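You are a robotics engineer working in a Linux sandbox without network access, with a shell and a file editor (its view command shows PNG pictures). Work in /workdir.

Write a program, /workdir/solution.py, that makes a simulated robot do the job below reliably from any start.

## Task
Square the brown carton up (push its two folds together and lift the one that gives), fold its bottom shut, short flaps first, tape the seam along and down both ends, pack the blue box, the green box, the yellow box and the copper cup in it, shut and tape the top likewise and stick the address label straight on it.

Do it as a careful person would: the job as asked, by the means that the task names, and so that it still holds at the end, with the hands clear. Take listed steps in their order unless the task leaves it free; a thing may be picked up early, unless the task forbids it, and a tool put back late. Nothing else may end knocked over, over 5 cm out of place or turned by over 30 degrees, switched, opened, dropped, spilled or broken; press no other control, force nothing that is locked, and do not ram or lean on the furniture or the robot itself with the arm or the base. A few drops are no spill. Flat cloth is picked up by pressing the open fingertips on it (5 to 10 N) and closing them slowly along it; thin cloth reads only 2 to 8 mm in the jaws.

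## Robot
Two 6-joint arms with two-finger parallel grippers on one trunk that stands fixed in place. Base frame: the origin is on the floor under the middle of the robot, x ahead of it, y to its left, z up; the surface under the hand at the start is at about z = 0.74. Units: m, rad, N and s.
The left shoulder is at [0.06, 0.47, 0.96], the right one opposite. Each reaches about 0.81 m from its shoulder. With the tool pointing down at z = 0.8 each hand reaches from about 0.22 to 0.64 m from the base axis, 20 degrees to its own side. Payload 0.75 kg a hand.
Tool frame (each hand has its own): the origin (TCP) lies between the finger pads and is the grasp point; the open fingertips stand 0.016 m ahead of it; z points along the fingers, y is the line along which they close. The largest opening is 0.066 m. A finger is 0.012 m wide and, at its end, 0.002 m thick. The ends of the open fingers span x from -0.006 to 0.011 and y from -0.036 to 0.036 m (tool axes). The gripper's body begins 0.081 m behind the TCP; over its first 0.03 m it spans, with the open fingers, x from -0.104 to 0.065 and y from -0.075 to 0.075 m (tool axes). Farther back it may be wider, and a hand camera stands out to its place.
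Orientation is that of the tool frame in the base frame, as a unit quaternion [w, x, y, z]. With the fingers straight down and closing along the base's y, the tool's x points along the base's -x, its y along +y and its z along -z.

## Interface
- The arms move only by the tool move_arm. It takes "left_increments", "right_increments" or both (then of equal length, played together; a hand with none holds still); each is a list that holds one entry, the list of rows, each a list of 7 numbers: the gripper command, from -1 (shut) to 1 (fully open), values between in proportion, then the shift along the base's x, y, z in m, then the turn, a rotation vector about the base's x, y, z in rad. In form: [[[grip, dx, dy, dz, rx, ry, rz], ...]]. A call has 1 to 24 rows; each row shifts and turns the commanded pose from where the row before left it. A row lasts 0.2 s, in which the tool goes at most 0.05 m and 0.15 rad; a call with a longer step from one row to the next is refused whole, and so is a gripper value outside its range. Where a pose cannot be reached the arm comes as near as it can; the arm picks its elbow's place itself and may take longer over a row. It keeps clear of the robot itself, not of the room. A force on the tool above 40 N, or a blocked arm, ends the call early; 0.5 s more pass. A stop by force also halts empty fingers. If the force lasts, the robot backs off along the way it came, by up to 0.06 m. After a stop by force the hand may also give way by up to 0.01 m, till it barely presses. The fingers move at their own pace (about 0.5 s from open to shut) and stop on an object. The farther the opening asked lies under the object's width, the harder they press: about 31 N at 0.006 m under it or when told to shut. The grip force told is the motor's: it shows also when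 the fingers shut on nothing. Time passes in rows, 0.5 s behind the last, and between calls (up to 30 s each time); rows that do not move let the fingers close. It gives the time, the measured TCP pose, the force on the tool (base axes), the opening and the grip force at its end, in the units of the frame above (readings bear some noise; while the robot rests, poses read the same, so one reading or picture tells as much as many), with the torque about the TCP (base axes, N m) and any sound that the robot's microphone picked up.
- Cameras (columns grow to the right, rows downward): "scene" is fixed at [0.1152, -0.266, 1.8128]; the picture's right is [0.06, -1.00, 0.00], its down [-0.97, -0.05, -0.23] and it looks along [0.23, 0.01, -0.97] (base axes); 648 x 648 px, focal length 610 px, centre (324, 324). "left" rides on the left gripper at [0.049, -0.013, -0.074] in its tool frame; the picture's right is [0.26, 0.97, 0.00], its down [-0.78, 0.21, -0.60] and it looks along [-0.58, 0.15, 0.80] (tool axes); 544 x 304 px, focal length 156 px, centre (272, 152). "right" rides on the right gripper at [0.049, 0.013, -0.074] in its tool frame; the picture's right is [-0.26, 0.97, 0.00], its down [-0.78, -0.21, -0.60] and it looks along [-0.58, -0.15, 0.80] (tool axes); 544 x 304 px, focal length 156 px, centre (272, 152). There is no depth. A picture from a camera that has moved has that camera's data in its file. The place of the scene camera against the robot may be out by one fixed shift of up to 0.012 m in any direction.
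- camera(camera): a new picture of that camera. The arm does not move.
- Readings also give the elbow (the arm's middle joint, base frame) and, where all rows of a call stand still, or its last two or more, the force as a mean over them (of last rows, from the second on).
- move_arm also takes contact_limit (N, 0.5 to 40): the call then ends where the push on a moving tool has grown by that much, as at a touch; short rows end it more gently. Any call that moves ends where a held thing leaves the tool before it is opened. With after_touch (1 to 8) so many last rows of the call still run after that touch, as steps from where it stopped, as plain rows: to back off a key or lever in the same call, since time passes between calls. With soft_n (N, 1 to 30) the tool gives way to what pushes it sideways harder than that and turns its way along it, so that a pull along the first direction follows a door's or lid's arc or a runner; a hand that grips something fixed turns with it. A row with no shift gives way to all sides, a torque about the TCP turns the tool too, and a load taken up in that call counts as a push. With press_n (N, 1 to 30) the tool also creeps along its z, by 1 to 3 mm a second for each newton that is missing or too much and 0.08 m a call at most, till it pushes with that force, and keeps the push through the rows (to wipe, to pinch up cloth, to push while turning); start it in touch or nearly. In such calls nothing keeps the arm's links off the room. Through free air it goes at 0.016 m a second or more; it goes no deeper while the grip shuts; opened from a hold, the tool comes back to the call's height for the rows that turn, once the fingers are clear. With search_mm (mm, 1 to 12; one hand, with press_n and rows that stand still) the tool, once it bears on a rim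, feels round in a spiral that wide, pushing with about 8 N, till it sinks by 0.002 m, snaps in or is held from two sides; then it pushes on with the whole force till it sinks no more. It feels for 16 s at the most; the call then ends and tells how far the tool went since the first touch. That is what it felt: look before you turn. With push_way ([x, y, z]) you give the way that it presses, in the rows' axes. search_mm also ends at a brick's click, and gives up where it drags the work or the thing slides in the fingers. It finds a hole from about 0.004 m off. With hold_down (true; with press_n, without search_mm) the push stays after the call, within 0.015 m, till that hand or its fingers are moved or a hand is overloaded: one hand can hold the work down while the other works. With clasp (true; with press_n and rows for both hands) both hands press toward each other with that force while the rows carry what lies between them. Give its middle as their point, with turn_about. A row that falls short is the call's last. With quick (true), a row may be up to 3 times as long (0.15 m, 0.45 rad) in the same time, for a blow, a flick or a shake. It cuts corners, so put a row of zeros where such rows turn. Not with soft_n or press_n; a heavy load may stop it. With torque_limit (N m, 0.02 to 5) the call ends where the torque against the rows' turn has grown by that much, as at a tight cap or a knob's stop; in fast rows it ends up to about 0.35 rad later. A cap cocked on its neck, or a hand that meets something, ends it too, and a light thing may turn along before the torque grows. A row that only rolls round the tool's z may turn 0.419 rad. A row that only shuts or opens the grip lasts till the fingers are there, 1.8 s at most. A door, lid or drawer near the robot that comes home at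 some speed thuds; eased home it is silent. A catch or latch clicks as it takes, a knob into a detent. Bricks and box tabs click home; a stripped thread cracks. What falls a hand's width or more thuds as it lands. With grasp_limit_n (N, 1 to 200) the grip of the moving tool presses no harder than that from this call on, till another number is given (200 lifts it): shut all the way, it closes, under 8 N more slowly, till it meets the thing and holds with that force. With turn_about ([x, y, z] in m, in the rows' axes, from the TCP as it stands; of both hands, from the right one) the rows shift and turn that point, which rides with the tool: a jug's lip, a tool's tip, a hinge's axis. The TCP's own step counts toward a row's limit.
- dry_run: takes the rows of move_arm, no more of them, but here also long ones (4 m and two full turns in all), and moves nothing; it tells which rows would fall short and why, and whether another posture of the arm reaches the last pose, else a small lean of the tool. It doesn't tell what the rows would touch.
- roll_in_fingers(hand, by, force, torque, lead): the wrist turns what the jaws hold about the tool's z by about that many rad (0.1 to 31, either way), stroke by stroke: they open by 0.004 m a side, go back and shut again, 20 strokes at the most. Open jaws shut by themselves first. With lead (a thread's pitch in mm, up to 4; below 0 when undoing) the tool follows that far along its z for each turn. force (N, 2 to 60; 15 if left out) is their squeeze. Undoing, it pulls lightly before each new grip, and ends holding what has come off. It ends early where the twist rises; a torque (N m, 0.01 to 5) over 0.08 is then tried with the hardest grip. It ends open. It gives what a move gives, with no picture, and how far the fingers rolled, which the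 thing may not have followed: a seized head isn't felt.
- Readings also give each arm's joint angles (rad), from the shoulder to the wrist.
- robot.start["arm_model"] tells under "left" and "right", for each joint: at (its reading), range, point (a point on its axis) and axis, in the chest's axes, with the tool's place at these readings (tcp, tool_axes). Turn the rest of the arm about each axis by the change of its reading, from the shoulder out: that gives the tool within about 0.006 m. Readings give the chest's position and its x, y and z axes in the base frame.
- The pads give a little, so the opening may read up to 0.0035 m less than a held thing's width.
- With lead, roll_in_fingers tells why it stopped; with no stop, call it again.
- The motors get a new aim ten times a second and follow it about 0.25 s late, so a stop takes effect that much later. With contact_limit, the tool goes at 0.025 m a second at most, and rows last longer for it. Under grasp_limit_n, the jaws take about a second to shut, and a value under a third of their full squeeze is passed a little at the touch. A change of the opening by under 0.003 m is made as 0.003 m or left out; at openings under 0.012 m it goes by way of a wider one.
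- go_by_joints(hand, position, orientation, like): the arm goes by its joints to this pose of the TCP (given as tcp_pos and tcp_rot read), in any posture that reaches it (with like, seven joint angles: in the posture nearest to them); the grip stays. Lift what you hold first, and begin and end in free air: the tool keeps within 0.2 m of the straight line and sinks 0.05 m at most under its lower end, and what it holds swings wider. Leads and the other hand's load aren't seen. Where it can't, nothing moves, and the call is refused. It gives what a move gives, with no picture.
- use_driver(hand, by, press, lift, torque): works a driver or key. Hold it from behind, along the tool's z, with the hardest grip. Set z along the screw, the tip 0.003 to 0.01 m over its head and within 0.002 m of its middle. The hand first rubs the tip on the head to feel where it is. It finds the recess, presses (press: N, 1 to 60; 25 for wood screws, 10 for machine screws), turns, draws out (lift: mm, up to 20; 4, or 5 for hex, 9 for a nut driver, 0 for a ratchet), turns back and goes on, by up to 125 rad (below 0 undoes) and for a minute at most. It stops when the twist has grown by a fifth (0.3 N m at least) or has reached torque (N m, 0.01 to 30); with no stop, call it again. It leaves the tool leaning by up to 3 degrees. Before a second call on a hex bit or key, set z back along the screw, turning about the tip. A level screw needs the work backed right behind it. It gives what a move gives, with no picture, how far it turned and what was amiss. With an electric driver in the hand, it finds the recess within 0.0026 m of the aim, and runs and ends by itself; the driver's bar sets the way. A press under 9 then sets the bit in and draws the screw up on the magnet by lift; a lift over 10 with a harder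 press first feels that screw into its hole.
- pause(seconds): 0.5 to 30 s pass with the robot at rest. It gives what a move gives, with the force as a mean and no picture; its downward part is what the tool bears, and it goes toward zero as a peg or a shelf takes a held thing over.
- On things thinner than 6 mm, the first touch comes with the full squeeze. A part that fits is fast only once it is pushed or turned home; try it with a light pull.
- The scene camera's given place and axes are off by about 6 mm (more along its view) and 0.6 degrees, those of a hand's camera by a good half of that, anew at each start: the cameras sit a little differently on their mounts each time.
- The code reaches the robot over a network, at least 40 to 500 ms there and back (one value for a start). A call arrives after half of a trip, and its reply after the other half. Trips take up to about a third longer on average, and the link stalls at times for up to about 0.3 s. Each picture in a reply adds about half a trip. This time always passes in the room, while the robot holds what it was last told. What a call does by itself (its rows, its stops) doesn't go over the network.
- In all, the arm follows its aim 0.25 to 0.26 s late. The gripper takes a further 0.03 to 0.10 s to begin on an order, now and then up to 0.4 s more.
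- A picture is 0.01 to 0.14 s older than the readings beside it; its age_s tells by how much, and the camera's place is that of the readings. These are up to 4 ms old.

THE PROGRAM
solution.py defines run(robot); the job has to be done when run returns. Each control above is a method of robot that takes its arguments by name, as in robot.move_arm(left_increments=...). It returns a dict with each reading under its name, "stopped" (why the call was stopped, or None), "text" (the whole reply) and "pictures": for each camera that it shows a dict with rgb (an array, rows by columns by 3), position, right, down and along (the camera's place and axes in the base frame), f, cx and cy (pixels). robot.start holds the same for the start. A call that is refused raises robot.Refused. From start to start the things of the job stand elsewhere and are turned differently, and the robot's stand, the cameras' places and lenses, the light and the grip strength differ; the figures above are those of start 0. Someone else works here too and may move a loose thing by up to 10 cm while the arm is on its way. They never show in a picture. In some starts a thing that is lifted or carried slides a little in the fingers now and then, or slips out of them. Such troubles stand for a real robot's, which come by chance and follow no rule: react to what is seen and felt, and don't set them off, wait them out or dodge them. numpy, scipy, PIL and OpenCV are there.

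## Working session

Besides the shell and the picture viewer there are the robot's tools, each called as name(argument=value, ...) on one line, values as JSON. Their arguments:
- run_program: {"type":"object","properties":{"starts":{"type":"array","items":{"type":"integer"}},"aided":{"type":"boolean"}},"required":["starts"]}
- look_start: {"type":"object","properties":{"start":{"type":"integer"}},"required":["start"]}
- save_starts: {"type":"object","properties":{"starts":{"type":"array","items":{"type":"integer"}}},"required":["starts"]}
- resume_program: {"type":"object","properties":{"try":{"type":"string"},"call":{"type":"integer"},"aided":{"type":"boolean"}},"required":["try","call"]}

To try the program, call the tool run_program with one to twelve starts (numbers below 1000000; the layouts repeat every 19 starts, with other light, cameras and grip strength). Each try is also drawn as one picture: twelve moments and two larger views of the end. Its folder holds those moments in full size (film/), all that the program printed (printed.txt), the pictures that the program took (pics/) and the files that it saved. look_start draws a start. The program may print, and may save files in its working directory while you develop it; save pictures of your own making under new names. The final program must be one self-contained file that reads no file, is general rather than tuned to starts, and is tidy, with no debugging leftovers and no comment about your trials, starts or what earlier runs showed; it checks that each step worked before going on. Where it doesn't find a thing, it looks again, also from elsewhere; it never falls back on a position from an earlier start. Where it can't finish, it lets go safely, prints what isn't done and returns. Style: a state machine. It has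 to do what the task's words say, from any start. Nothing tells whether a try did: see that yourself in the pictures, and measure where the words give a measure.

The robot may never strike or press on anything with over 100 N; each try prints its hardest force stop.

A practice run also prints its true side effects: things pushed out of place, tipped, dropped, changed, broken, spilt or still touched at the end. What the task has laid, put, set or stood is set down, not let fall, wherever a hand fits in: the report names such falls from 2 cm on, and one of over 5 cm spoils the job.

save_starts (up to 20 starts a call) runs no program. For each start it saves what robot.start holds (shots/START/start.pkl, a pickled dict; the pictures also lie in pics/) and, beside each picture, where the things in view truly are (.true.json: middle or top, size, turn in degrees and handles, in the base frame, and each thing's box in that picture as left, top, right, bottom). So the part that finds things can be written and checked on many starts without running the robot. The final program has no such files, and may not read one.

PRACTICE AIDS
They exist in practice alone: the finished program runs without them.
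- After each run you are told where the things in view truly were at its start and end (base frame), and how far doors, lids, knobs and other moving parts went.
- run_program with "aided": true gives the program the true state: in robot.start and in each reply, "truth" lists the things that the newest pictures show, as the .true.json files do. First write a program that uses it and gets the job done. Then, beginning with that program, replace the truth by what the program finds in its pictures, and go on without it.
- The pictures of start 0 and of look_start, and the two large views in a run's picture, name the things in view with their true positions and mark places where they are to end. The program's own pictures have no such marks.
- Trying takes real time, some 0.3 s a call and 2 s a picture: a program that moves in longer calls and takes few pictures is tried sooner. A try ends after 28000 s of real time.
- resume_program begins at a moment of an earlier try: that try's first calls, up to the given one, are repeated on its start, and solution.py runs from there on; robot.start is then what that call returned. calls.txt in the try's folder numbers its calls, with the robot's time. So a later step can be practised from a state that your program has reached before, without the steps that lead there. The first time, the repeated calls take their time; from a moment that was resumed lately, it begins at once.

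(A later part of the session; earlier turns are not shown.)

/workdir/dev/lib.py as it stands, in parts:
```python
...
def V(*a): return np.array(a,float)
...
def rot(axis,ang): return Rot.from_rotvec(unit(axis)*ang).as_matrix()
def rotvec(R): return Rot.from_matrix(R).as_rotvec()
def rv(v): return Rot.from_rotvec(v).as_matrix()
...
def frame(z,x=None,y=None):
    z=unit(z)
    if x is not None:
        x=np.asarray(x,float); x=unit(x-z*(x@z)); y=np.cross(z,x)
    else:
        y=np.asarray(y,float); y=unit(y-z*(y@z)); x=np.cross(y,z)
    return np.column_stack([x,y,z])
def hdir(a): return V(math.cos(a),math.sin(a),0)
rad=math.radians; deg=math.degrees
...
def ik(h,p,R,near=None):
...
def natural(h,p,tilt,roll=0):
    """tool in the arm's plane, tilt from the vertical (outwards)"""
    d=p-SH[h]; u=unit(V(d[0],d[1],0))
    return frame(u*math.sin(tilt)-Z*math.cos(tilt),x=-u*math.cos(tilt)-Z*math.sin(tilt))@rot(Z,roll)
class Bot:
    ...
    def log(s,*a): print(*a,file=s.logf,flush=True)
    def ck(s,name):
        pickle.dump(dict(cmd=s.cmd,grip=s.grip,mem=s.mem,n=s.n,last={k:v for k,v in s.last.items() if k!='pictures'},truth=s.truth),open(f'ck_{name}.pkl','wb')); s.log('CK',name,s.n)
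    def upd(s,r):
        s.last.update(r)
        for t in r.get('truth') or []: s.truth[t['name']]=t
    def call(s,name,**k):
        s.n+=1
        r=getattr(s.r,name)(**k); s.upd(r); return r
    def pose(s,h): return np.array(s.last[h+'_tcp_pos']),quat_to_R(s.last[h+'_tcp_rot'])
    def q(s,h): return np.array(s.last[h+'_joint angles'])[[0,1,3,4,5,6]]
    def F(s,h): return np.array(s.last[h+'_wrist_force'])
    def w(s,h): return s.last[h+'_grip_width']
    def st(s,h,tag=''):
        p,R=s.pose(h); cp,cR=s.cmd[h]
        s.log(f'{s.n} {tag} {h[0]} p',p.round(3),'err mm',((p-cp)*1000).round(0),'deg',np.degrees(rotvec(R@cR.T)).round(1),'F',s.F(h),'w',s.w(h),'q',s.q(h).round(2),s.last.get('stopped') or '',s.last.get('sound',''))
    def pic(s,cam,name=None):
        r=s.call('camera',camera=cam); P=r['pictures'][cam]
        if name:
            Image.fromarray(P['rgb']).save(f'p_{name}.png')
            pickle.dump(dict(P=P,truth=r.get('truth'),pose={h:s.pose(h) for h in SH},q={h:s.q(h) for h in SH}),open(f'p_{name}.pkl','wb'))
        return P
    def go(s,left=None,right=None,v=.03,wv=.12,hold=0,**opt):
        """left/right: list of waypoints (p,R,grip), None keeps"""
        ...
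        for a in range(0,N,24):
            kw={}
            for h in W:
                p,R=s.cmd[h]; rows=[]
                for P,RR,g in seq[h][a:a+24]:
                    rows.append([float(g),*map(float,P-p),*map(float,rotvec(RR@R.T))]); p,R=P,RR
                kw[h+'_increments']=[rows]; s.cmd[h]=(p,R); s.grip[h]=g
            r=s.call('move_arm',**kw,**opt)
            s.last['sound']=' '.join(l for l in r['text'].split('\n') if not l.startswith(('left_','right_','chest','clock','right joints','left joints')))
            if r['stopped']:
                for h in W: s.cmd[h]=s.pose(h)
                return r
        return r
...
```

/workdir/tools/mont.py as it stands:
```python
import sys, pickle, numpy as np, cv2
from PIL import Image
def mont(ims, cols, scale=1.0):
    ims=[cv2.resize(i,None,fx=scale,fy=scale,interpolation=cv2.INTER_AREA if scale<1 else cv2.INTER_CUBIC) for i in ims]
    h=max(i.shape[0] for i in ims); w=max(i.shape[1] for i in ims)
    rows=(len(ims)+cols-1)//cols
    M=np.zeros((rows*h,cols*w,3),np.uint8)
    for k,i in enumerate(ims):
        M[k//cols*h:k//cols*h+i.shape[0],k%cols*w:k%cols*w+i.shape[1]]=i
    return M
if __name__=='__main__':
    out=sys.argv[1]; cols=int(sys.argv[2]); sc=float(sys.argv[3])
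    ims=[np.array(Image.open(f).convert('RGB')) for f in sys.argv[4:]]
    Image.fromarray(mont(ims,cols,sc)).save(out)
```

run_program(starts=[0], aided=true)

```text
start 0: the program ran to its end; ended at 37 s after 29 calls; force stops 0; side effects: none; picture: runs/004_start0/film.png
truly, at the start (base frame, m): brown carton middle [0.371, -0.263, 0.742], turned -81.0 degrees; blue box middle [0.393, 0.156, 0.756], turned 113.0 degrees; brown carton inside top [0.327, -0.271, 0.818], turned -81.0 degrees; green box middle [0.287, -0.033, 0.754], turned 15.0 degrees; yellow box middle [0.393, -0.022, 0.752], turned 109.0 degrees; copper cup middle [0.239, 0.062, 0.761], turned 165.0 degrees; address label middle [0.525, 0.078, 0.815], turned -94.0 degrees; brown carton back wall middle [0.395, -0.411, 0.751], turned to 178.0 degrees (shut 90.0, open 0.0); brown carton back bottom flap middle [0.308, -0.426, 0.751], turned to 0.0 degrees (shut 90.0, open 0.0); brown carton back top flap middle [0.483, -0.396, 0.751], turned to 0.0 degrees (shut 90.0, open 0.0); red tape gun middle [0.397, -0.602, 0.769], turned 6.0 degrees; brown carton front bottom flap middle [0.283, -0.278, 0.742], turned to 0.0 degrees (shut 90.0, open 0.0); label feeder middle [0.551, 0.076, 0.777], turned -94.0 degrees; brown carton front top flap middle [0.458, -0.249, 0.742], turned to 0.0 degrees (shut 90.0, open 0.0); brown carton left wall middle [0.365, -0.229, 0.748], turned to 2.0 degrees (shut 90.0, open 0.0); brown carton left bottom flap middle [0.281, -0.243, 0.748], turned to 0.0 degrees (shut 90.0, open 0.0)
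truly, at the end (base frame, m): brown carton middle [0.371, -0.263, 0.742], turned -81.0 degrees; blue box middle [0.393, 0.156, 0.756], turned 113.0 degrees; brown carton inside top [0.327, -0.271, 0.818], turned -81.0 degrees; green box middle [0.287, -0.033, 0.754], turned 15.0 degrees; yellow box middle [0.393, -0.022, 0.752], turned 109.0 degrees; copper cup middle [0.239, 0.062, 0.761], turned 165.0 degrees; address label middle [0.525, 0.078, 0.815], turned -94.0 degrees; red tape gun middle [0.36, -0.616, 0.769], turned 25.0 degrees; label feeder middle [0.551, 0.076, 0.777], turned -94.0 degrees; brown carton right top flap middle [0.485, -0.432, 0.744], turned to -0.0 degrees (shut 90.0, open 0.0); brown carton back wall middle [0.395, -0.411, 0.751], turned to 178.0 degrees (shut 90.0, open 0.0); brown carton back bottom flap middle [0.308, -0.426, 0.751], turned to 0.0 degrees (shut 90.0, open 0.0); brown carton back top flap middle [0.483, -0.396, 0.751], turned to 0.0 degrees (shut 90.0, open 0.0); brown carton left top flap middle [0.449, -0.215, 0.748], turned to 0.0 degrees (shut 90.0, open 0.0); brown carton left wall middle [0.365, -0.229, 0.748], turned to 2.0 degrees (shut 90.0, open 0.0); brown carton front top flap middle [0.458, -0.249, 0.742], turned to 0.0 degrees (shut 90.0, open 0.0)
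truly, parts that move: brown carton back wall turns from 90 (shut) to 0 (open) degrees: 178 at the start, 178 to 178 on the way, 178 at the end; brown carton back bottom flap turns from 90 (shut) to 0 (open) degrees: 0 at the start, 0 to 0 on the way, 0 at the end; brown carton back top flap turns from 90 (shut) to 0 (open) degrees: 0 at the start, 0 to 0 on the way, 0 at the end; brown carton front bottom flap turns from 90 (shut) to 0 (open) degrees: 0 at the start, 0 to 0 on the way, 0 at the end; brown carton front top flap turns from 90 (shut) to 0 (open) degrees: 0 at the start, 0 to 0 on the way, 0 at the end; brown carton left wall turns from 90 (shut) to 0 (open) degrees: 2 at the start, 2 to 2 on the way, 2 at the end; brown carton left bottom flap turns from 90 (shut) to 0 (open) degrees: 0 at the start, 0 to 0 on the way, 0 at the end; brown carton left top flap turns from 90 (shut) to 0 (open) degrees: 0 at the start, 0 to 0 on the way, 0 at the end
```

```bash
cd /workdir; cat runs/004_start0/log.txt; cd runs/004_start0; python3 ../../tools/mont.py ../../view/a.png 3 1.2 p_g?.png p_l?.png
```

```text
1 small r p [ 0.387 -0.431  0.981] err mm [ 0.  1. -0.] deg [0. 0. 0.] F [2.1 1.  2.1] w 0.066 q [ 0.12 -0.06  1.9   0.    1.31  0.12]  
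2 small r p [ 0.387 -0.433  0.981] err mm [ 0.  1. -0.] deg [ 0.1  0.  -0. ] F [2.2 1.5 2.4] w 0.066 q [ 0.11 -0.06  1.9   0.    1.31  0.11]  
3 small r p [ 0.387 -0.435  0.981] err mm [ 0.  1. -0.] deg [ 0.1  0.  -0. ] F [2.1 0.8 0. ] w 0.066 q [ 0.11 -0.06  1.9   0.    1.31  0.1 ]  
4 small r p [ 0.387 -0.436  0.981] err mm [ 0.  2. -0.] deg [ 0.1  0.1 -0. ] F [1.7 1.1 0.3] w 0.066 q [ 0.1  -0.06  1.9   0.    1.31  0.1 ]  
6 g1 r p [ 0.434 -0.6    0.85 ] err mm [-2. -1. -0.] deg [ 0.1 -0.1 -0.3] F [-12.    3.7   2.1] w 0.066 q [-0.33  0.74  1.28 -0.    1.76 -0.27]  
8 g2 r p [ 0.495 -0.6    0.821] err mm [-2. -1.  1.] deg [ 0.2 -0.2 -0.2] F [-19.7   4.9   3.1] w 0.066 q [-0.3   1.01  0.85  0.02  1.92 -0.24]  
10 g3 r p [ 0.354 -0.606  0.822] err mm [-3.  3. -8.] deg [ 1.   1.3 -0.3] F [11.6 -4.2 -5.2] w 0.066 q [-0.4   0.6   1.68 -0.05  1.53 -0.33]  
14 g4 r p [ 0.486 -0.546  0.818] err mm [-5.  2.  0.] deg [-0.6  0.9  0.1] F [-8.3  1.   3.3] w 0.066 q [-0.1   0.4   1.91 -0.25  0.66  1.63]  
16 g5 r p [ 0.398 -0.538  0.818] err mm [-3.  2. -6.] deg [-0.5  1.7 -0. ] F [ 9.1 -0.4 -4. ] w 0.066 q [-0.11  0.19  2.25 -0.3   0.54  1.68]  
20 g6 r p [ 0.487 -0.651  0.817] err mm [-2.  1. -0.] deg [ 1.3  1.2 -0.3] F [-12.7   6.4   0.9] w 0.066 q [-0.44  0.74  1.29  0.08  1.38 -2.05]  
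22 g7 r p [ 0.398 -0.654  0.814] err mm [ -1.   5. -11.] deg [ 2.2  2.3 -0.4] F [10.6 -4.8 -3.1] w 0.066 q [-0.53  0.54  1.69  0.06  1.22 -2.14]  
25 l1 l p [0.439 0.079 0.843] err mm [-2.  1.  3.] deg [-0.6  0.2 -0.2] F [ 2.9 -3.1  2.6] w 0.066 q [ 0.83  0.58  1.5  -0.13  0.71  0.88]  
27 l2 l p [0.431 0.097 0.808] err mm [-2.  6. -9.] deg [0.6 0.8 0. ] F [ 7.3 -7.  -6.1] w 0.066 q [ 0.87  0.54  1.85 -1.06  0.25  1.58]  
```

View /workdir/view/a.png

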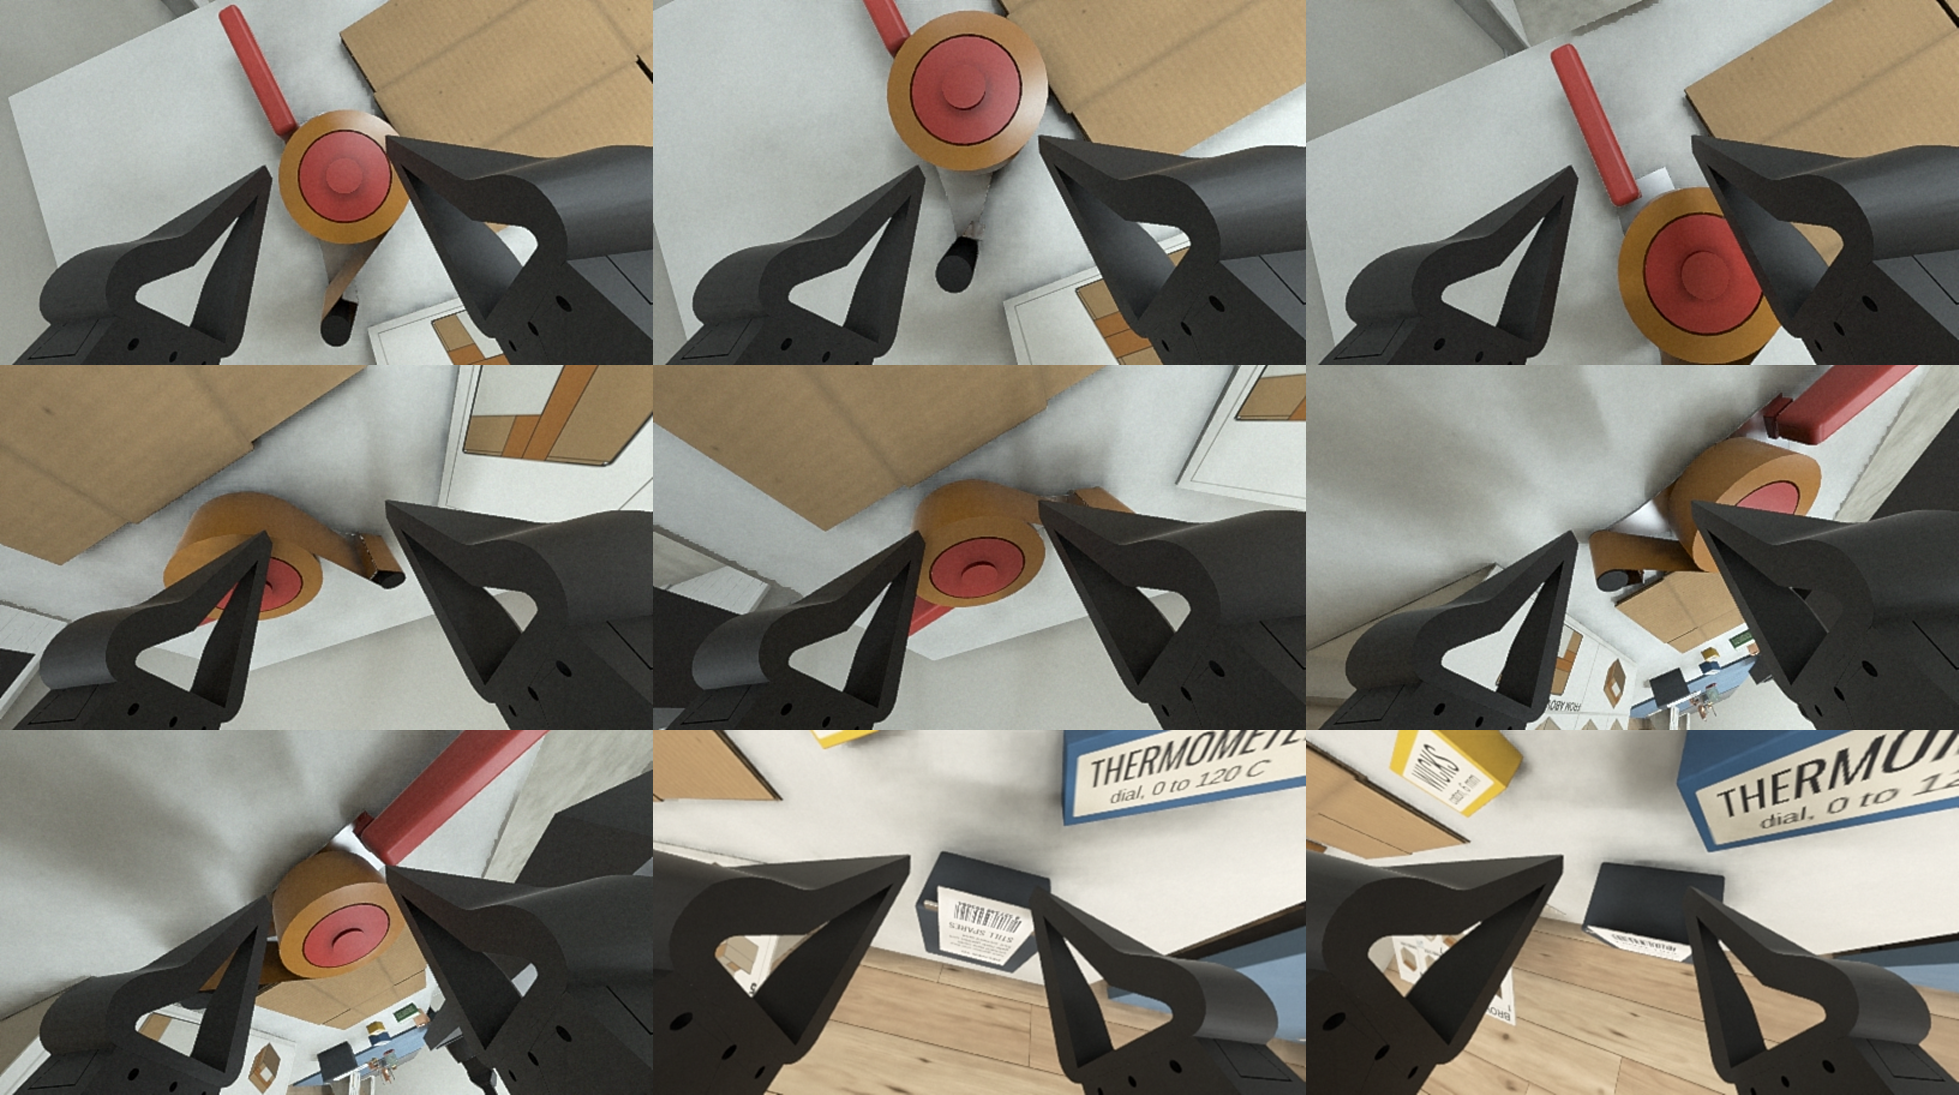

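```bash
cd /workdir; cat > tools/crop.py <<'E'
import sys, numpy as np, cv2
sys.path.insert(0,'/workdir/tools')
from mont import mont
from PIL import Image
# crop.py out cols size  file:cx,cy,half ...
out=sys.argv[1]; cols=int(sys.argv[2]); size=int(sys.argv[3]); ims=[]
for a in sys.argv[4:]:
    f,c=a.split(':'); cx,cy,hf=map(int,c.split(','))
    im=Image.open(f).convert('RGB').crop((cx-hf,cy-hf,cx+hf,cy+hf))
    im=np.array(im.resize((size,size),Image.LANCZOS)); im=(255*(im/255.)**.8).astype(np.uint8); ims.append(im)
Image.fromarray(mont(ims,cols)).save(out)
E
cd runs/004_start0; python3 ../../tools/crop.py ../../view/a.png 3 480 p_g1.png:290,240,55 p_g2.png:255,190,60 p_g4.png:305,155,40 p_g5.png:360,120,45 p_g6.png:262,165,45 p_l1.png:275,150,65
```

```text
(no output)
```

View /workdir/view/a.png

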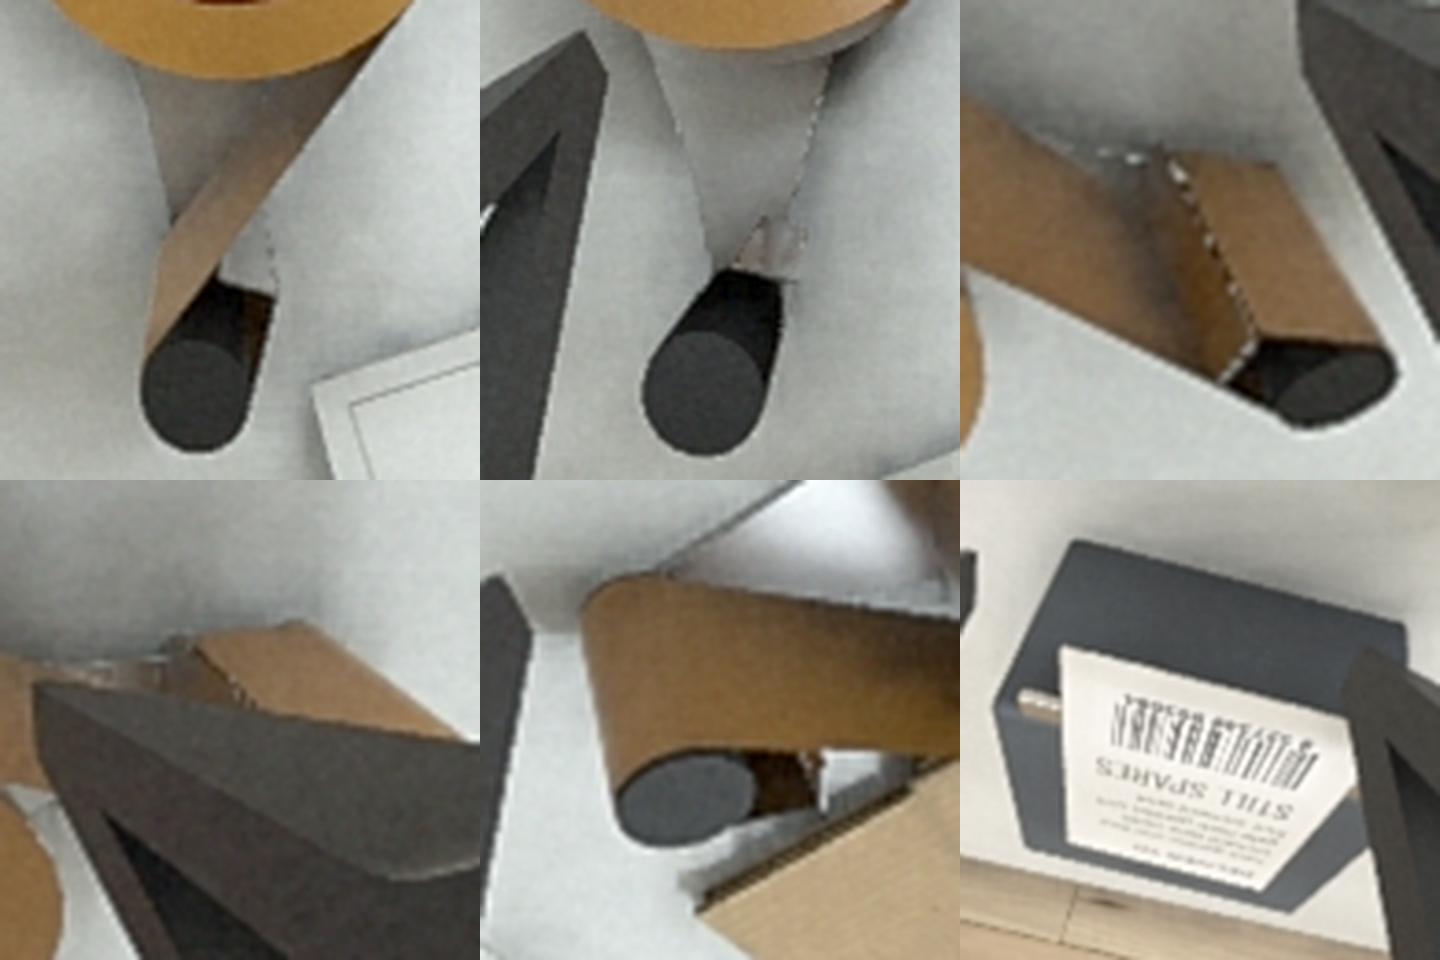

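```bash
cd /workdir
cat >> dev/lib.py <<'E'
def carton_state(b,tag=''):
    T=b.truth; out=[]
    c=T.get('brown carton')
    if c: out.append(f"c{c['centre']} yaw{c['yaw']} tilt{c['tilt']}")
    for n,t in T.items():
        if 'now' in t: out.append(''.join(w[0] if w not in('back',) else 'k' for w in n.split()[2:])+f"={t['now']:.0f}")
    b.log(b.n,tag,' '.join(out[:1]+sorted(out[1:])))
def see(b,name=None,cam='scene'):
    b.truth={k:v for k,v in b.truth.items() if not k.startswith('brown')}
    P=b.pic(cam,name); carton_state(b,name or ''); return P
E
cat > solution.py <<'E'
import sys; sys.path.insert(0,'/workdir/dev')
from lib import *
def run(robot):
    b=Bot(robot); h='right'
    c=b.truth['brown carton']; u=hdir(rad(c['yaw'])); v=np.cross(Z,u); C=np.array(c['centre'])
    R=frame(-Z,y=-u)
    p=C+u*.075; p[2]=.80
    b.go(right=(p,R,1)); b.st(h,'above')
    p=p.copy(); p[2]=.775
    b.go(right=(p,R,1),v=.01,hold=2); b.st(h,'above')
    for i in range(8):
        p=p-Z*.004; b.go(right=(p,R),hold=1); b.st(h,'press')
    see(b,'a')
    b.go(right=(p+V(0,.04,0),frame(-Z,y=Y)),v=.01,wv=.05); b.st(h,'drag')
    see(b,'b')
    p=p+V(0,.04,0.08); b.go(right=(p,None)); see(b,'c')
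    c=b.truth['brown carton']; u=hdir(rad(c['yaw'])); v=np.cross(Z,u); C=np.array(c['centre']); C[2]=.74
    LF=C-u*.11; RF=C+u*.26
    t=rad(30); RL=frame(u*math.sin(t)-Z*math.cos(t),y=-v)
    if RL[2,0]>0: RL=RL@rot(Z,math.pi)
    b.log('RL',RL)
    b.go(left=(LF-u*.025+Z*.08,RL,1)); b.st('left')
    b.go(left=(LF-u*.025+Z*.03,RL,1),hold=1); b.st('left')
    r=b.go(left=(LF-u*.025+Z*.0,RL,1),v=.005,contact_limit=5); b.st('left','touch')
    def RR(t): return frame(-u*math.sin(t)-Z*math.cos(t),x=-v)
    def tip(pt,R): return pt-R@V(0,-.033,.016)
    R=RR(rad(22))
    b.go(right=(tip(RF+u*.015+Z*.09,R),R,1)); b.go(right=(tip(RF+u*.015+Z*.02,R),R,1),hold=1); b.st(h)
    b.go(right=(tip(RF+u*.015-Z*.02,R),R,1),v=.005,contact_limit=5); b.st(h,'touch')
    b.pic('right','r0'); b.pic('left','l0'); see(b,'d')
    b.ck('pre')
    pl=b.cmd['left'][0]; pr=b.cmd[h][0]
    for i in range(1,6):
        b.go(left=(pl+u*.005*i,None),right=(pr-u*.005*i,None),v=.005); b.st('left'); b.st(h)
    see(b,'e'); b.pic('right','r1')
    p0=b.cmd[h][0]+R@V(0,-.033,.016)
    for th in (5,10,20,35,50,70,90):
        a=rad(th); R=RR(rad(22+min(th,40)*.5))
        b.go(right=(tip(p0+u*.14*(math.cos(a)-1)+Z*.14*math.sin(a),R),R),v=.01); b.st('left'); b.st(h); see(b,f'f{th:02d}')
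    b.ck('sq')
    p,R=b.cmd[h]; b.go(right=(p+u*.08+Z*.04,R),v=.01); see(b,'g')
    b.call('pause',seconds=5); see(b,'h')
E
```

```text
(no output)
```

run_program(starts=[0], aided=true)

```text
start 0: the program ran to its end; ended at 53 s after 49 calls; force stops 4, the hardest at 44 N; side effects: none; picture: runs/005_start0/film.png
truly, at the start (base frame, m): brown carton middle [0.371, -0.263, 0.742], turned -81.0 degrees; blue box middle [0.393, 0.156, 0.756], turned 113.0 degrees; brown carton inside top [0.327, -0.271, 0.818], turned -81.0 degrees; green box middle [0.287, -0.033, 0.754], turned 15.0 degrees; yellow box middle [0.393, -0.022, 0.752], turned 109.0 degrees; copper cup middle [0.239, 0.062, 0.761], turned 165.0 degrees; address label middle [0.525, 0.078, 0.815], turned -94.0 degrees; brown carton back wall middle [0.395, -0.411, 0.751], turned to 178.0 degrees (shut 90.0, open 0.0); brown carton back bottom flap middle [0.308, -0.426, 0.751], turned to 0.0 degrees (shut 90.0, open 0.0); brown carton back top flap middle [0.483, -0.396, 0.751], turned to 0.0 degrees (shut 90.0, open 0.0); red tape gun middle [0.397, -0.602, 0.769], turned 6.0 degrees; brown carton front bottom flap middle [0.283, -0.278, 0.742], turned to 0.0 degrees (shut 90.0, open 0.0); label feeder middle [0.551, 0.076, 0.777], turned -94.0 degrees; brown carton front top flap middle [0.458, -0.249, 0.742], turned to 0.0 degrees (shut 90.0, open 0.0); brown carton left wall middle [0.365, -0.229, 0.748], turned to 2.0 degrees (shut 90.0, open 0.0); brown carton left bottom flap middle [0.281, -0.243, 0.748], turned to 0.0 degrees (shut 90.0, open 0.0)
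truly, at the end (base frame, m): brown carton middle [0.393, -0.213, 0.742], turned -80.0 degrees; blue box middle [0.393, 0.156, 0.756], turned 113.0 degrees; brown carton inside top [0.349, -0.221, 0.818], turned -80.0 degrees; green box middle [0.287, -0.033, 0.754], turned 15.0 degrees; yellow box middle [0.393, -0.022, 0.752], turned 109.0 degrees; copper cup middle [0.239, 0.062, 0.761], turned 165.0 degrees; address label middle [0.525, 0.078, 0.815], turned -94.0 degrees; brown carton left wall middle [0.387, -0.179, 0.748], turned to 2.0 degrees (shut 90.0, open 0.0); brown carton left bottom flap middle [0.304, -0.194, 0.748], turned to 0.1 degrees (shut 90.0, open 0.0); brown carton left top flap middle [0.471, -0.164, 0.748], turned to 0.2 degrees (shut 90.0, open 0.0); brown carton front bottom flap middle [0.306, -0.229, 0.742], turned to 0.0 degrees (shut 90.0, open 0.0); brown carton front top flap middle [0.481, -0.198, 0.742], turned to 0.2 degrees (shut 90.0, open 0.0); brown carton back wall middle [0.419, -0.361, 0.751], turned to 178.0 degrees (shut 90.0, open 0.0); brown carton back bottom flap middle [0.332, -0.376, 0.751], turned to 0.4 degrees (shut 90.0, open 0.0); brown carton back top flap middle [0.507, -0.346, 0.751], turned to 0.5 degrees (shut 90.0, open 0.0); label feeder middle [0.551, 0.076, 0.777], turned -94.0 degrees
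truly, parts that move: brown carton back wall turns from 90 (shut) to 0 (open) degrees: 178 at the start, 178 to 178 on the way, 178 at the end; brown carton back bottom flap turns from 90 (shut) to 0 (open) degrees: 0 at the start, 0 to 0.4 on the way, 0.4 at the end; brown carton back top flap turns from 90 (shut) to 0 (open) degrees: 0 at the start, 0 to 0.5 on the way, 0.5 at the end; brown carton front bottom flap turns from 90 (shut) to 0 (open) degrees: 0 at the start, 0 to 0.1 on the way, 0 at the end; brown carton front top flap turns from 90 (shut) to 0 (open) degrees: 0 at the start, -0.1 to 0.2 on the way, 0.2 at the end; brown carton left wall turns from 90 (shut) to 0 (open) degrees: 2 at the start, 2 to 2.1 on the way, 2 at the end; brown carton left bottom flap turns from 90 (shut) to 0 (open) degrees: 0 at the start, 0 to 0.1 on the way, 0.1 at the end; brown carton left top flap turns from 90 (shut) to 0 (open) degrees: 0 at the start, 0 to 0.2 on the way, 0.2 at the end
```

```bash
cd /workdir; cd $(ls -d runs/* | tail -1); cut -c1-170 log.txt; python3 ../../tools/mont.py ../../view/a.png 4 .6 p_{d,f20,f50,f90,h,r0,l0,r1}.png
```

```text
1 above r p [ 0.385 -0.338  0.807] err mm [ 2. -1.  7.] deg [ 0.  -0.3  0.1] F [1.7 0.  3.1] w 0.066 q [ 0.39  0.3   2.09 -0.    0.74  0.23]  
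2 above r p [ 0.385 -0.337  0.78 ] err mm [ 2. -0.  5.] deg [ 0.  -0.3  0.1] F [0.4 0.2 3.8] w 0.066 q [ 0.39  0.38  2.1  -0.    0.65  0.23]  
3 press r p [ 0.385 -0.337  0.777] err mm [2. 0. 6.] deg [ 0.  -0.3  0.1] F [ 1.7 -0.3  2.8] w 0.066 q [ 0.39  0.39  2.11 -0.    0.64  0.23]  
4 press r p [ 0.384 -0.337  0.772] err mm [2. 0. 5.] deg [ 0.  -0.3  0.1] F [3.1 0.4 3.1] w 0.066 q [ 0.39  0.4   2.11 -0.    0.63  0.23]  
5 press r p [ 0.385 -0.337  0.77 ] err mm [2. 0. 7.] deg [ 0.  -0.5  0.1] F [-0.8 -0.2 11. ] w 0.0658 q [ 0.39  0.4   2.11 -0.    0.62  0.23]  
6 press r p [ 0.385 -0.337  0.77 ] err mm [ 3.  0. 11.] deg [ 0.2 -0.7  0.3] F [-2.6 -2.5 20.5] w 0.0655 q [ 0.39  0.4   2.11 -0.    0.62  0.23]  
7 press r p [ 0.387 -0.336  0.77 ] err mm [ 4.  1. 15.] deg [ 0.4 -1.2  0.5] F [-4.9 -3.3 29. ] w 0.0655 q [ 0.39  0.4   2.11 -0.    0.6   0.22]  
8 press r p [ 0.388 -0.336  0.77 ] err mm [ 5.  1. 19.] deg [ 0.6 -1.7  0.8] F [-7.5 -4.6 36.7] w 0.0652 q [ 0.39  0.4   2.11 -0.    0.6   0.22]  
9 press r p [ 0.389 -0.335  0.77 ] err mm [0. 0. 0.] deg [0. 0. 0.] F [0.5 0.4 5. ] w 0.0658 q [0.39 0.4  2.11 0.   0.59 0.21] stopped in row 2 (right hand): the force on
10 press r p [ 0.391 -0.334  0.77 ] err mm [0. 0. 0.] deg [0. 0. 0.] F [1.4 1.3 4.1] w 0.0659 q [0.39 0.4  2.11 0.   0.58 0.21] stopped in row 2 (right hand): the force o
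11 a c[0.376, -0.26, 0.742] yaw-80.0 tilt0 fbf=0 ftf=0 kbf=0 ktf=0 kw=178 lbf=0 ltf=0 lw=2
12 drag r p [ 0.398 -0.301  0.77 ] err mm [0. 0. 0.] deg [0. 0. 0.] F [4.  2.8 6.5] w 0.0658 q [ 0.47  0.44  2.04 -0.02  0.6   0.47] stopped in row 5 (right hand): the fo
13 b c[0.39, -0.225, 0.742] yaw-82.0 tilt0 fbf=0 ftf=0 kbf=0 ktf=0 kw=178 lbf=0 ltf=0 lw=2
15 c c[0.39, -0.226, 0.742] yaw-82.0 tilt0 fbf=0 ftf=0 kbf=0 ktf=0 kw=178 lbf=0 ltf=0 lw=2
RL [[-0.1205  0.9903  0.0696]
 [ 0.8576  0.1392 -0.4951]
 [-0.5    -0.     -0.866 ]]
16  l p [ 0.367 -0.087  0.816] err mm [-4.  5. -4.] deg [ 0.6  1.7 -0.3] F [-7.4 11.1  3.1] w 0.066 q [ 1.    0.89  1.06  0.34  0.76 -0.64]  stops so far: 3, the hardest 
17  l p [ 0.369 -0.09   0.771] err mm [-2.  2.  1.] deg [-0.2  0.9 -0.4] F [ 1.1 -3.5  3.2] w 0.066 q [ 1.    0.97  1.07  0.38  0.66 -0.69]  stops so far: 3, the hardest 
18 touch l p [ 0.369 -0.089  0.77 ] err mm [0. 0. 0.] deg [0. 0. 0.] F [-2.3  2.5  0.7] w 0.0658 q [ 0.99  0.97  1.07  0.39  0.66 -0.69] stopped in row 2 (left hand): the
20  r p [ 0.427 -0.475  0.785] err mm [ 3. -1. -2.] deg [-0.   0.1 -0. ] F [2.2 0.3 3.8] w 0.066 q [-0.21  0.48  1.95  0.47  0.9  -0.68]  stops so far: 3, the hardest at 
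21 touch r p [ 0.427 -0.474  0.782] err mm [0. 0. 0.] deg [0. 0. 0.] F [ 0.1  0.2 -2.3] w 0.066 q [-0.21  0.49  1.96  0.48  0.9  -0.68] stopped in row 3 (right hand): the
24 d c[0.39, -0.226, 0.742] yaw-82.0 tilt0 fbf=0 kbf=0 ktf=0 kw=178 lbf=0 ltf=0 lw=2 rbf=-0
CK pre 24
25  l p [ 0.37  -0.092  0.777] err mm [1. 1. 7.] deg [-0.1 -0.1 -0.5] F [-7.6 13.8  3. ] w 0.066 q [ 0.99  0.98  1.04  0.38  0.69 -0.68]  stops so far: 3, the hardest at 
25  r p [ 0.427 -0.472  0.782] err mm [ 1. -2.  0.] deg [-0.   0.1  0.1] F [ 6.  -1.6 -2. ] w 0.066 q [-0.2   0.49  1.96  0.48  0.9  -0.67]  stops so far: 3, the hardest 
26  l p [ 0.371 -0.098  0.777] err mm [1. 1. 8.] deg [-0.   0.  -0.5] F [-8.1 14.   2.7] w 0.066 q [ 1.    1.    1.    0.37  0.71 -0.66]  stops so far: 3, the hardest at 
26  r p [ 0.425 -0.467  0.78 ] err mm [-1. -2. -2.] deg [-0.2  0.3  0.3] F [ 8.2 -2.9 -3.2] w 0.066 q [-0.19  0.49  1.96  0.48  0.88 -0.67]  stops so far: 3, the hardest 
27  l p [ 0.371 -0.103  0.777] err mm [0. 1. 8.] deg [-0.   0.  -0.5] F [-8.1 14.4  2.5] w 0.066 q [ 1.    1.02  0.96  0.36  0.73 -0.65]  stops so far: 3, the hardest at 
27  r p [ 0.424 -0.462  0.779] err mm [-1. -2. -3.] deg [-0.3  0.5  0.2] F [ 7.5 -2.3 -4.5] w 0.066 q [-0.18  0.49  1.97  0.48  0.88 -0.66]  stops so far: 3, the hardest 
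28  l p [ 0.372 -0.108  0.776] err mm [1. 1. 7.] deg [-0.1 -0.1 -0.5] F [-8.9 14.6  3.4] w 0.066 q [ 1.    1.03  0.92  0.35  0.75 -0.64]  stops so far: 3, the hardest at 
28  r p [ 0.423 -0.457  0.778] err mm [-1. -3. -4.] deg [-0.3  0.5  0.2] F [ 9.4 -3.  -4.5] w 0.066 q [-0.16  0.49  1.98  0.48  0.87 -0.65]  stops so far: 3, the hardest 
29  l p [ 0.374 -0.112  0.777] err mm [1. 2. 8.] deg [ 0.1 -0.1 -0.6] F [-9.1 16.7  4.8] w 0.066 q [ 1.01  1.06  0.87  0.34  0.77 -0.62]  stops so far: 3, the hardest at 
29  r p [ 0.423 -0.455  0.778] err mm [-1. -5. -4.] deg [-0.5  0.4  0.1] F [ 9.4 -5.3 -5.3] w 0.066 q [-0.16  0.49  1.98  0.49  0.86 -0.65]  stops so far: 3, the hardest 
30 e c[0.39, -0.218, 0.742] yaw-82.0 tilt0 fbf=0 ftf=0 kbf=0 ktf=0 kw=178 lbf=0 ltf=0 lw=2 rbf=-0
32  l p [ 0.374 -0.113  0.777] err mm [1. 1. 8.] deg [-0.1 -0.1 -0.5] F [-9.1 14.   4.4] w 0.066 q [ 1.01  1.06  0.87  0.34  0.77 -0.62]  stops so far: 3, the hardest at 
32  r p [ 0.421 -0.453  0.789] err mm [-2. -3. -6.] deg [-0.7  0.4  0.2] F [ 4.7 -2.8 -5.8] w 0.066 q [-0.17  0.46  1.98  0.51  0.91 -0.67]  stops so far: 3, the hardest 
33 f05 c[0.389, -0.216, 0.745] yaw-82.0 tilt2 fbf=0 ftf=0 kbf=0 ktf=0 kw=178 lbf=0 ltf=0 lw=2
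34  l p [ 0.374 -0.113  0.778] err mm [1. 1. 8.] deg [-0.1 -0.1 -0.5] F [-8.1 14.3  4.6] w 0.066 q [ 1.01  1.06  0.87  0.34  0.77 -0.62]  stops so far: 3, the hardest at 
34  r p [ 0.419 -0.453  0.801] err mm [-5. -3. -7.] deg [-0.8  1.1  0.3] F [-1.4 -2.8 -6.6] w 0.066 q [-0.18  0.45  1.97  0.52  0.97 -0.68]  stops so far: 3, the hardest 
35 f10 c[0.388, -0.216, 0.748] yaw-82.0 tilt3 fbf=0 ftf=0 kbf=0 ktf=0 kw=178 lbf=0 ltf=0 lw=2
36  l p [ 0.374 -0.113  0.778] err mm [1. 1. 8.] deg [-0.1 -0.1 -0.5] F [-7.  13.7  7.4] w 0.066 q [ 1.01  1.06  0.86  0.34  0.78 -0.62]  stops so far: 3, the hardest at 
36  r p [ 0.42  -0.452  0.826] err mm [-3. -6. -7.] deg [-1.4  0.9 -0.1] F [-0.3 -4.4 -6. ] w 0.066 q [-0.22  0.41  1.95  0.57  1.08 -0.7 ]  stops so far: 3, the hardest 
37 f20 c[0.388, -0.215, 0.755] yaw-82.0 tilt7 fbf=0 ftf=0 kbf=0 ktf=0 kw=178 lbf=0 ltf=0 lw=2
38  l p [ 0.374 -0.113  0.778] err mm [2. 1. 9.] deg [ 0.2  0.  -0.6] F [-7.1 15.  11.5] w 0.066 q [ 1.01  1.06  0.86  0.34  0.78 -0.62]  stops so far: 3, the hardest at 
38  r p [ 0.422 -0.448  0.863] err mm [  1. -14.  -5.] deg [-2.1  0.1 -0.6] F [  2.3 -11.8  -2.4] w 0.066 q [-0.25  0.37  1.91  0.64  1.22 -0.72]  stops so far: 3, the ha
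39 f35 c[0.388, -0.213, 0.766] yaw-82.0 tilt13 fbf=0 ftf=0 kbf=0 ktf=0 kw=178 lbf=0 ltf=0 lw=2
40  l p [ 0.374 -0.112  0.778] err mm [1. 2. 9.] deg [ 0.2  0.  -0.9] F [-5.7 16.  13.9] w 0.066 q [ 1.    1.06  0.86  0.34  0.78 -0.62]  stops so far: 3, the hardest at 
40  r p [ 0.423 -0.439  0.893] err mm [  5. -29.  -3.] deg [-3.  -1.  -1.8] F [  2.4 -22.3   2.1] w 0.066 q [-0.25  0.3   1.91  0.67  1.27 -0.68]  stops so far: 3, the ha
41 f50 c[0.389, -0.209, 0.774] yaw-82.0 tilt17 fbf=0 ftf=0 kbf=0 ktf=0 kw=178 lbf=0 ltf=0 lw=2
42  l p [ 0.374 -0.111  0.78 ] err mm [ 2.  3. 10.] deg [ 0.6  0.2 -1.1] F [-1.7  2.8  1.2] w 0.066 q [ 1.    1.06  0.86  0.33  0.79 -0.62] stopped in row 5 (right hand):
42  r p [ 0.428 -0.427  0.922] err mm [0. 0. 0.] deg [0. 0. 0.] F [-5.2  1.5  0.7] w 0.066 q [-0.22  0.22  1.92  0.69  1.26 -0.59] stopped in row 5 (right hand): the forc
43 f70 c[0.393, -0.213, 0.742] yaw-80.0 tilt0 fbf=0 ftf=0 kbf=0 ktf=0 kw=178 lbf=0 ltf=0 lw=2
44  l p [ 0.374 -0.111  0.78 ] err mm [ 2.  3. 10.] deg [ 0.5  0.1 -1. ] F [ 1.5 -0.9 -0.3] w 0.066 q [ 1.    1.06  0.86  0.33  0.79 -0.62]  stops so far: 4, the hardest 
44  r p [ 0.406 -0.324  0.921] err mm [ 0. -2. -8.] deg [-0.2  1.1 -0.4] F [10.4 -0.7 -2.7] w 0.066 q [ 0.04  0.21  1.97  0.79  1.2  -0.48]  stops so far: 4, the hardest 
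45 f90 c[0.393, -0.213, 0.742] yaw-80.0 tilt0 fbf=0 ftf=0 kbf=0 ktf=0 kw=178 lbf=0 ltf=0 lw=2
CK sq 45
47 g c[0.393, -0.213, 0.742] yaw-80.0 tilt0 fbf=0 ftf=0 kbf=0 ktf=0 kw=178 lbf=0 ltf=0 lw=2
49 h c[0.393, -0.213, 0.742] yaw-80.0 tilt0 fbf=0 ftf=0 kbf=0 ktf=0 kw=178 lbf=0 ltf=0 lw=2
```

View /workdir/view/a.png

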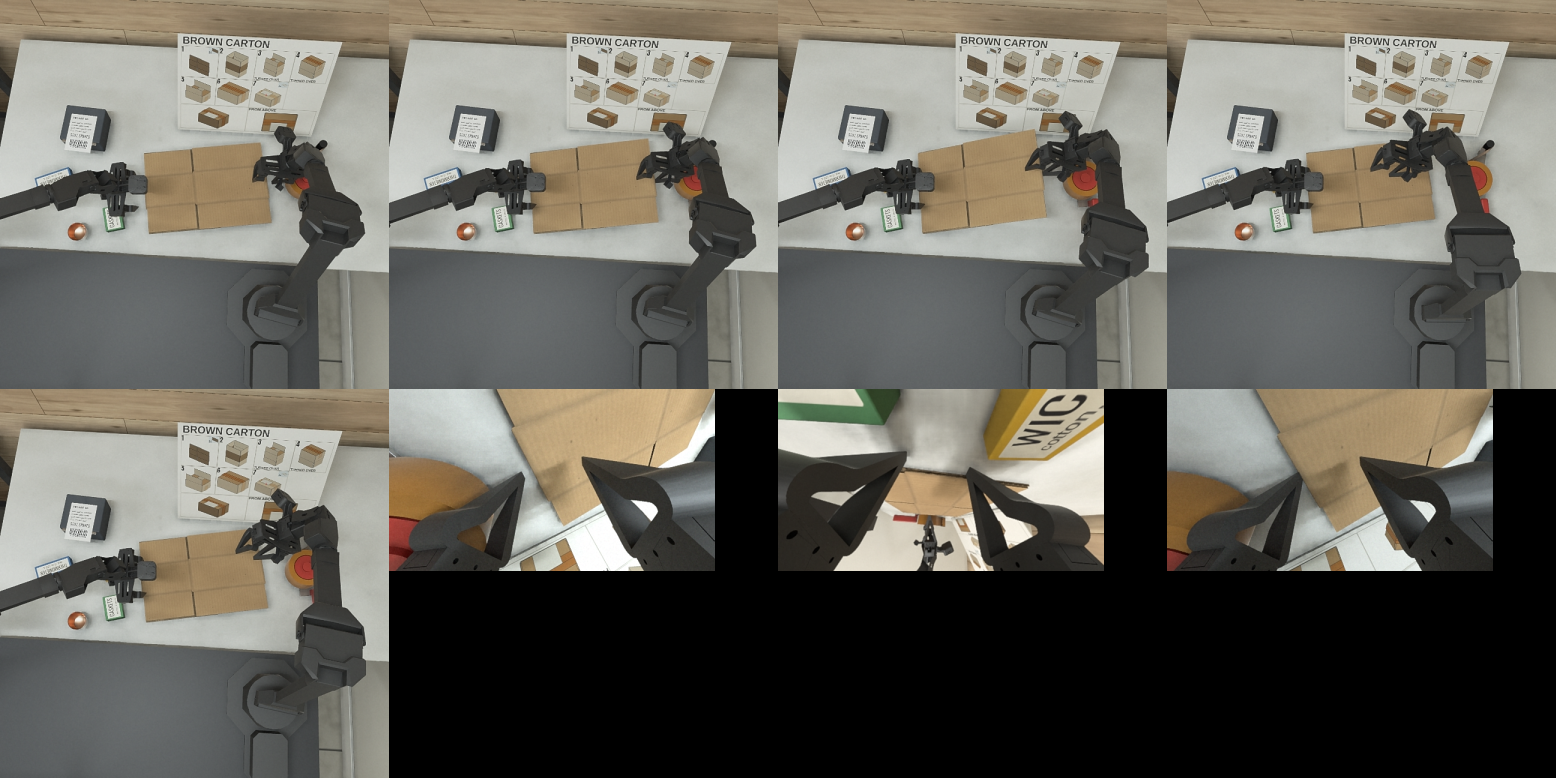

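```bash
cd /workdir
python3 - <<'E'
s=open('dev/lib.py').read()
s=s.replace("""        r=getattr(s.r,name)(**k); s.upd(r); return r""","""        r=getattr(s.r,name)(**k); s.upd(r)
        if name in('move_arm','pause'):
            with open('data.pkl','ab') as f: pickle.dump(dict(n=s.n,cmd=dict(s.cmd),r={a:v for a,v in r.items() if a not in('pictures','truth','text')}),f)
        return r""")
s=s.replace("'right joints','left joints')","'right joints','left joints','stops so')")
s=s.replace("""s.log(f'{s.n} {tag} {h[0]} p',p.round(3),'err mm',((p-cp)*1000).round(0),'deg',np.degrees(rotvec(R@cR.T)).round(1),'F',s.F(h),'w',s.w(h),'q',s.q(h).round(2),s.last.get('stopped') or '',s.last.get('sound',''))""",
"""f=lambda v,k=1:','.join(f'{x*k:.0f}' for x in v)
        s.log(f'{s.n} {tag} {h[0]} p',f(p,1000),'e',f(p-cp,1000),'F',f(s.F(h)),'w',f([s.w(h)],1000),(s.last.get('stopped') or '')[:70],s.last.get('sound','')[:0 if s.last.get('stopped') else 150])""")
open('dev/lib.py','w').write(s)
E
cat > solution.py <<'E'
import sys; sys.path.insert(0,'/workdir/dev')
from lib import *
def run(robot):
    b=Bot(robot); rng=np.random.default_rng(0)
    for k in range(40):
        W={}
        for h,s in (('left',1),('right',-1)):
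            while 1:
                p=V(rng.uniform(.27,.5),s*rng.uniform(.08,.4),rng.uniform(.88,1.05))
                if h=='left' and k%2==0: p[1]=rng.uniform(-.05,.1)
                if h=='right' and k%2==0: p[1]=rng.uniform(-.45,-.25)
                R=rv(rng.normal(size=3)*.15)@natural(h,p,rng.uniform(0,.7),rng.uniform(-1,1))
                q=ik(h,p,R)
                if q is not None and q[4]>.4 and q[2]>.6 and q[4]<2: break
            W[h]=(p,R)
        b.go(**W,hold=2)
        if k%3==0: b.pic('left',f'l{k:02d}'); b.pic('right',f'r{k:02d}')
        for j in range(2):
            d=rng.normal(size=3)*.012
            b.go(**{h:(W[h][0]+d,None) for h in W},v=.01,hold=2)
            if b.last['stopped']: b.st('left')
E
```

```text
(no output)
```

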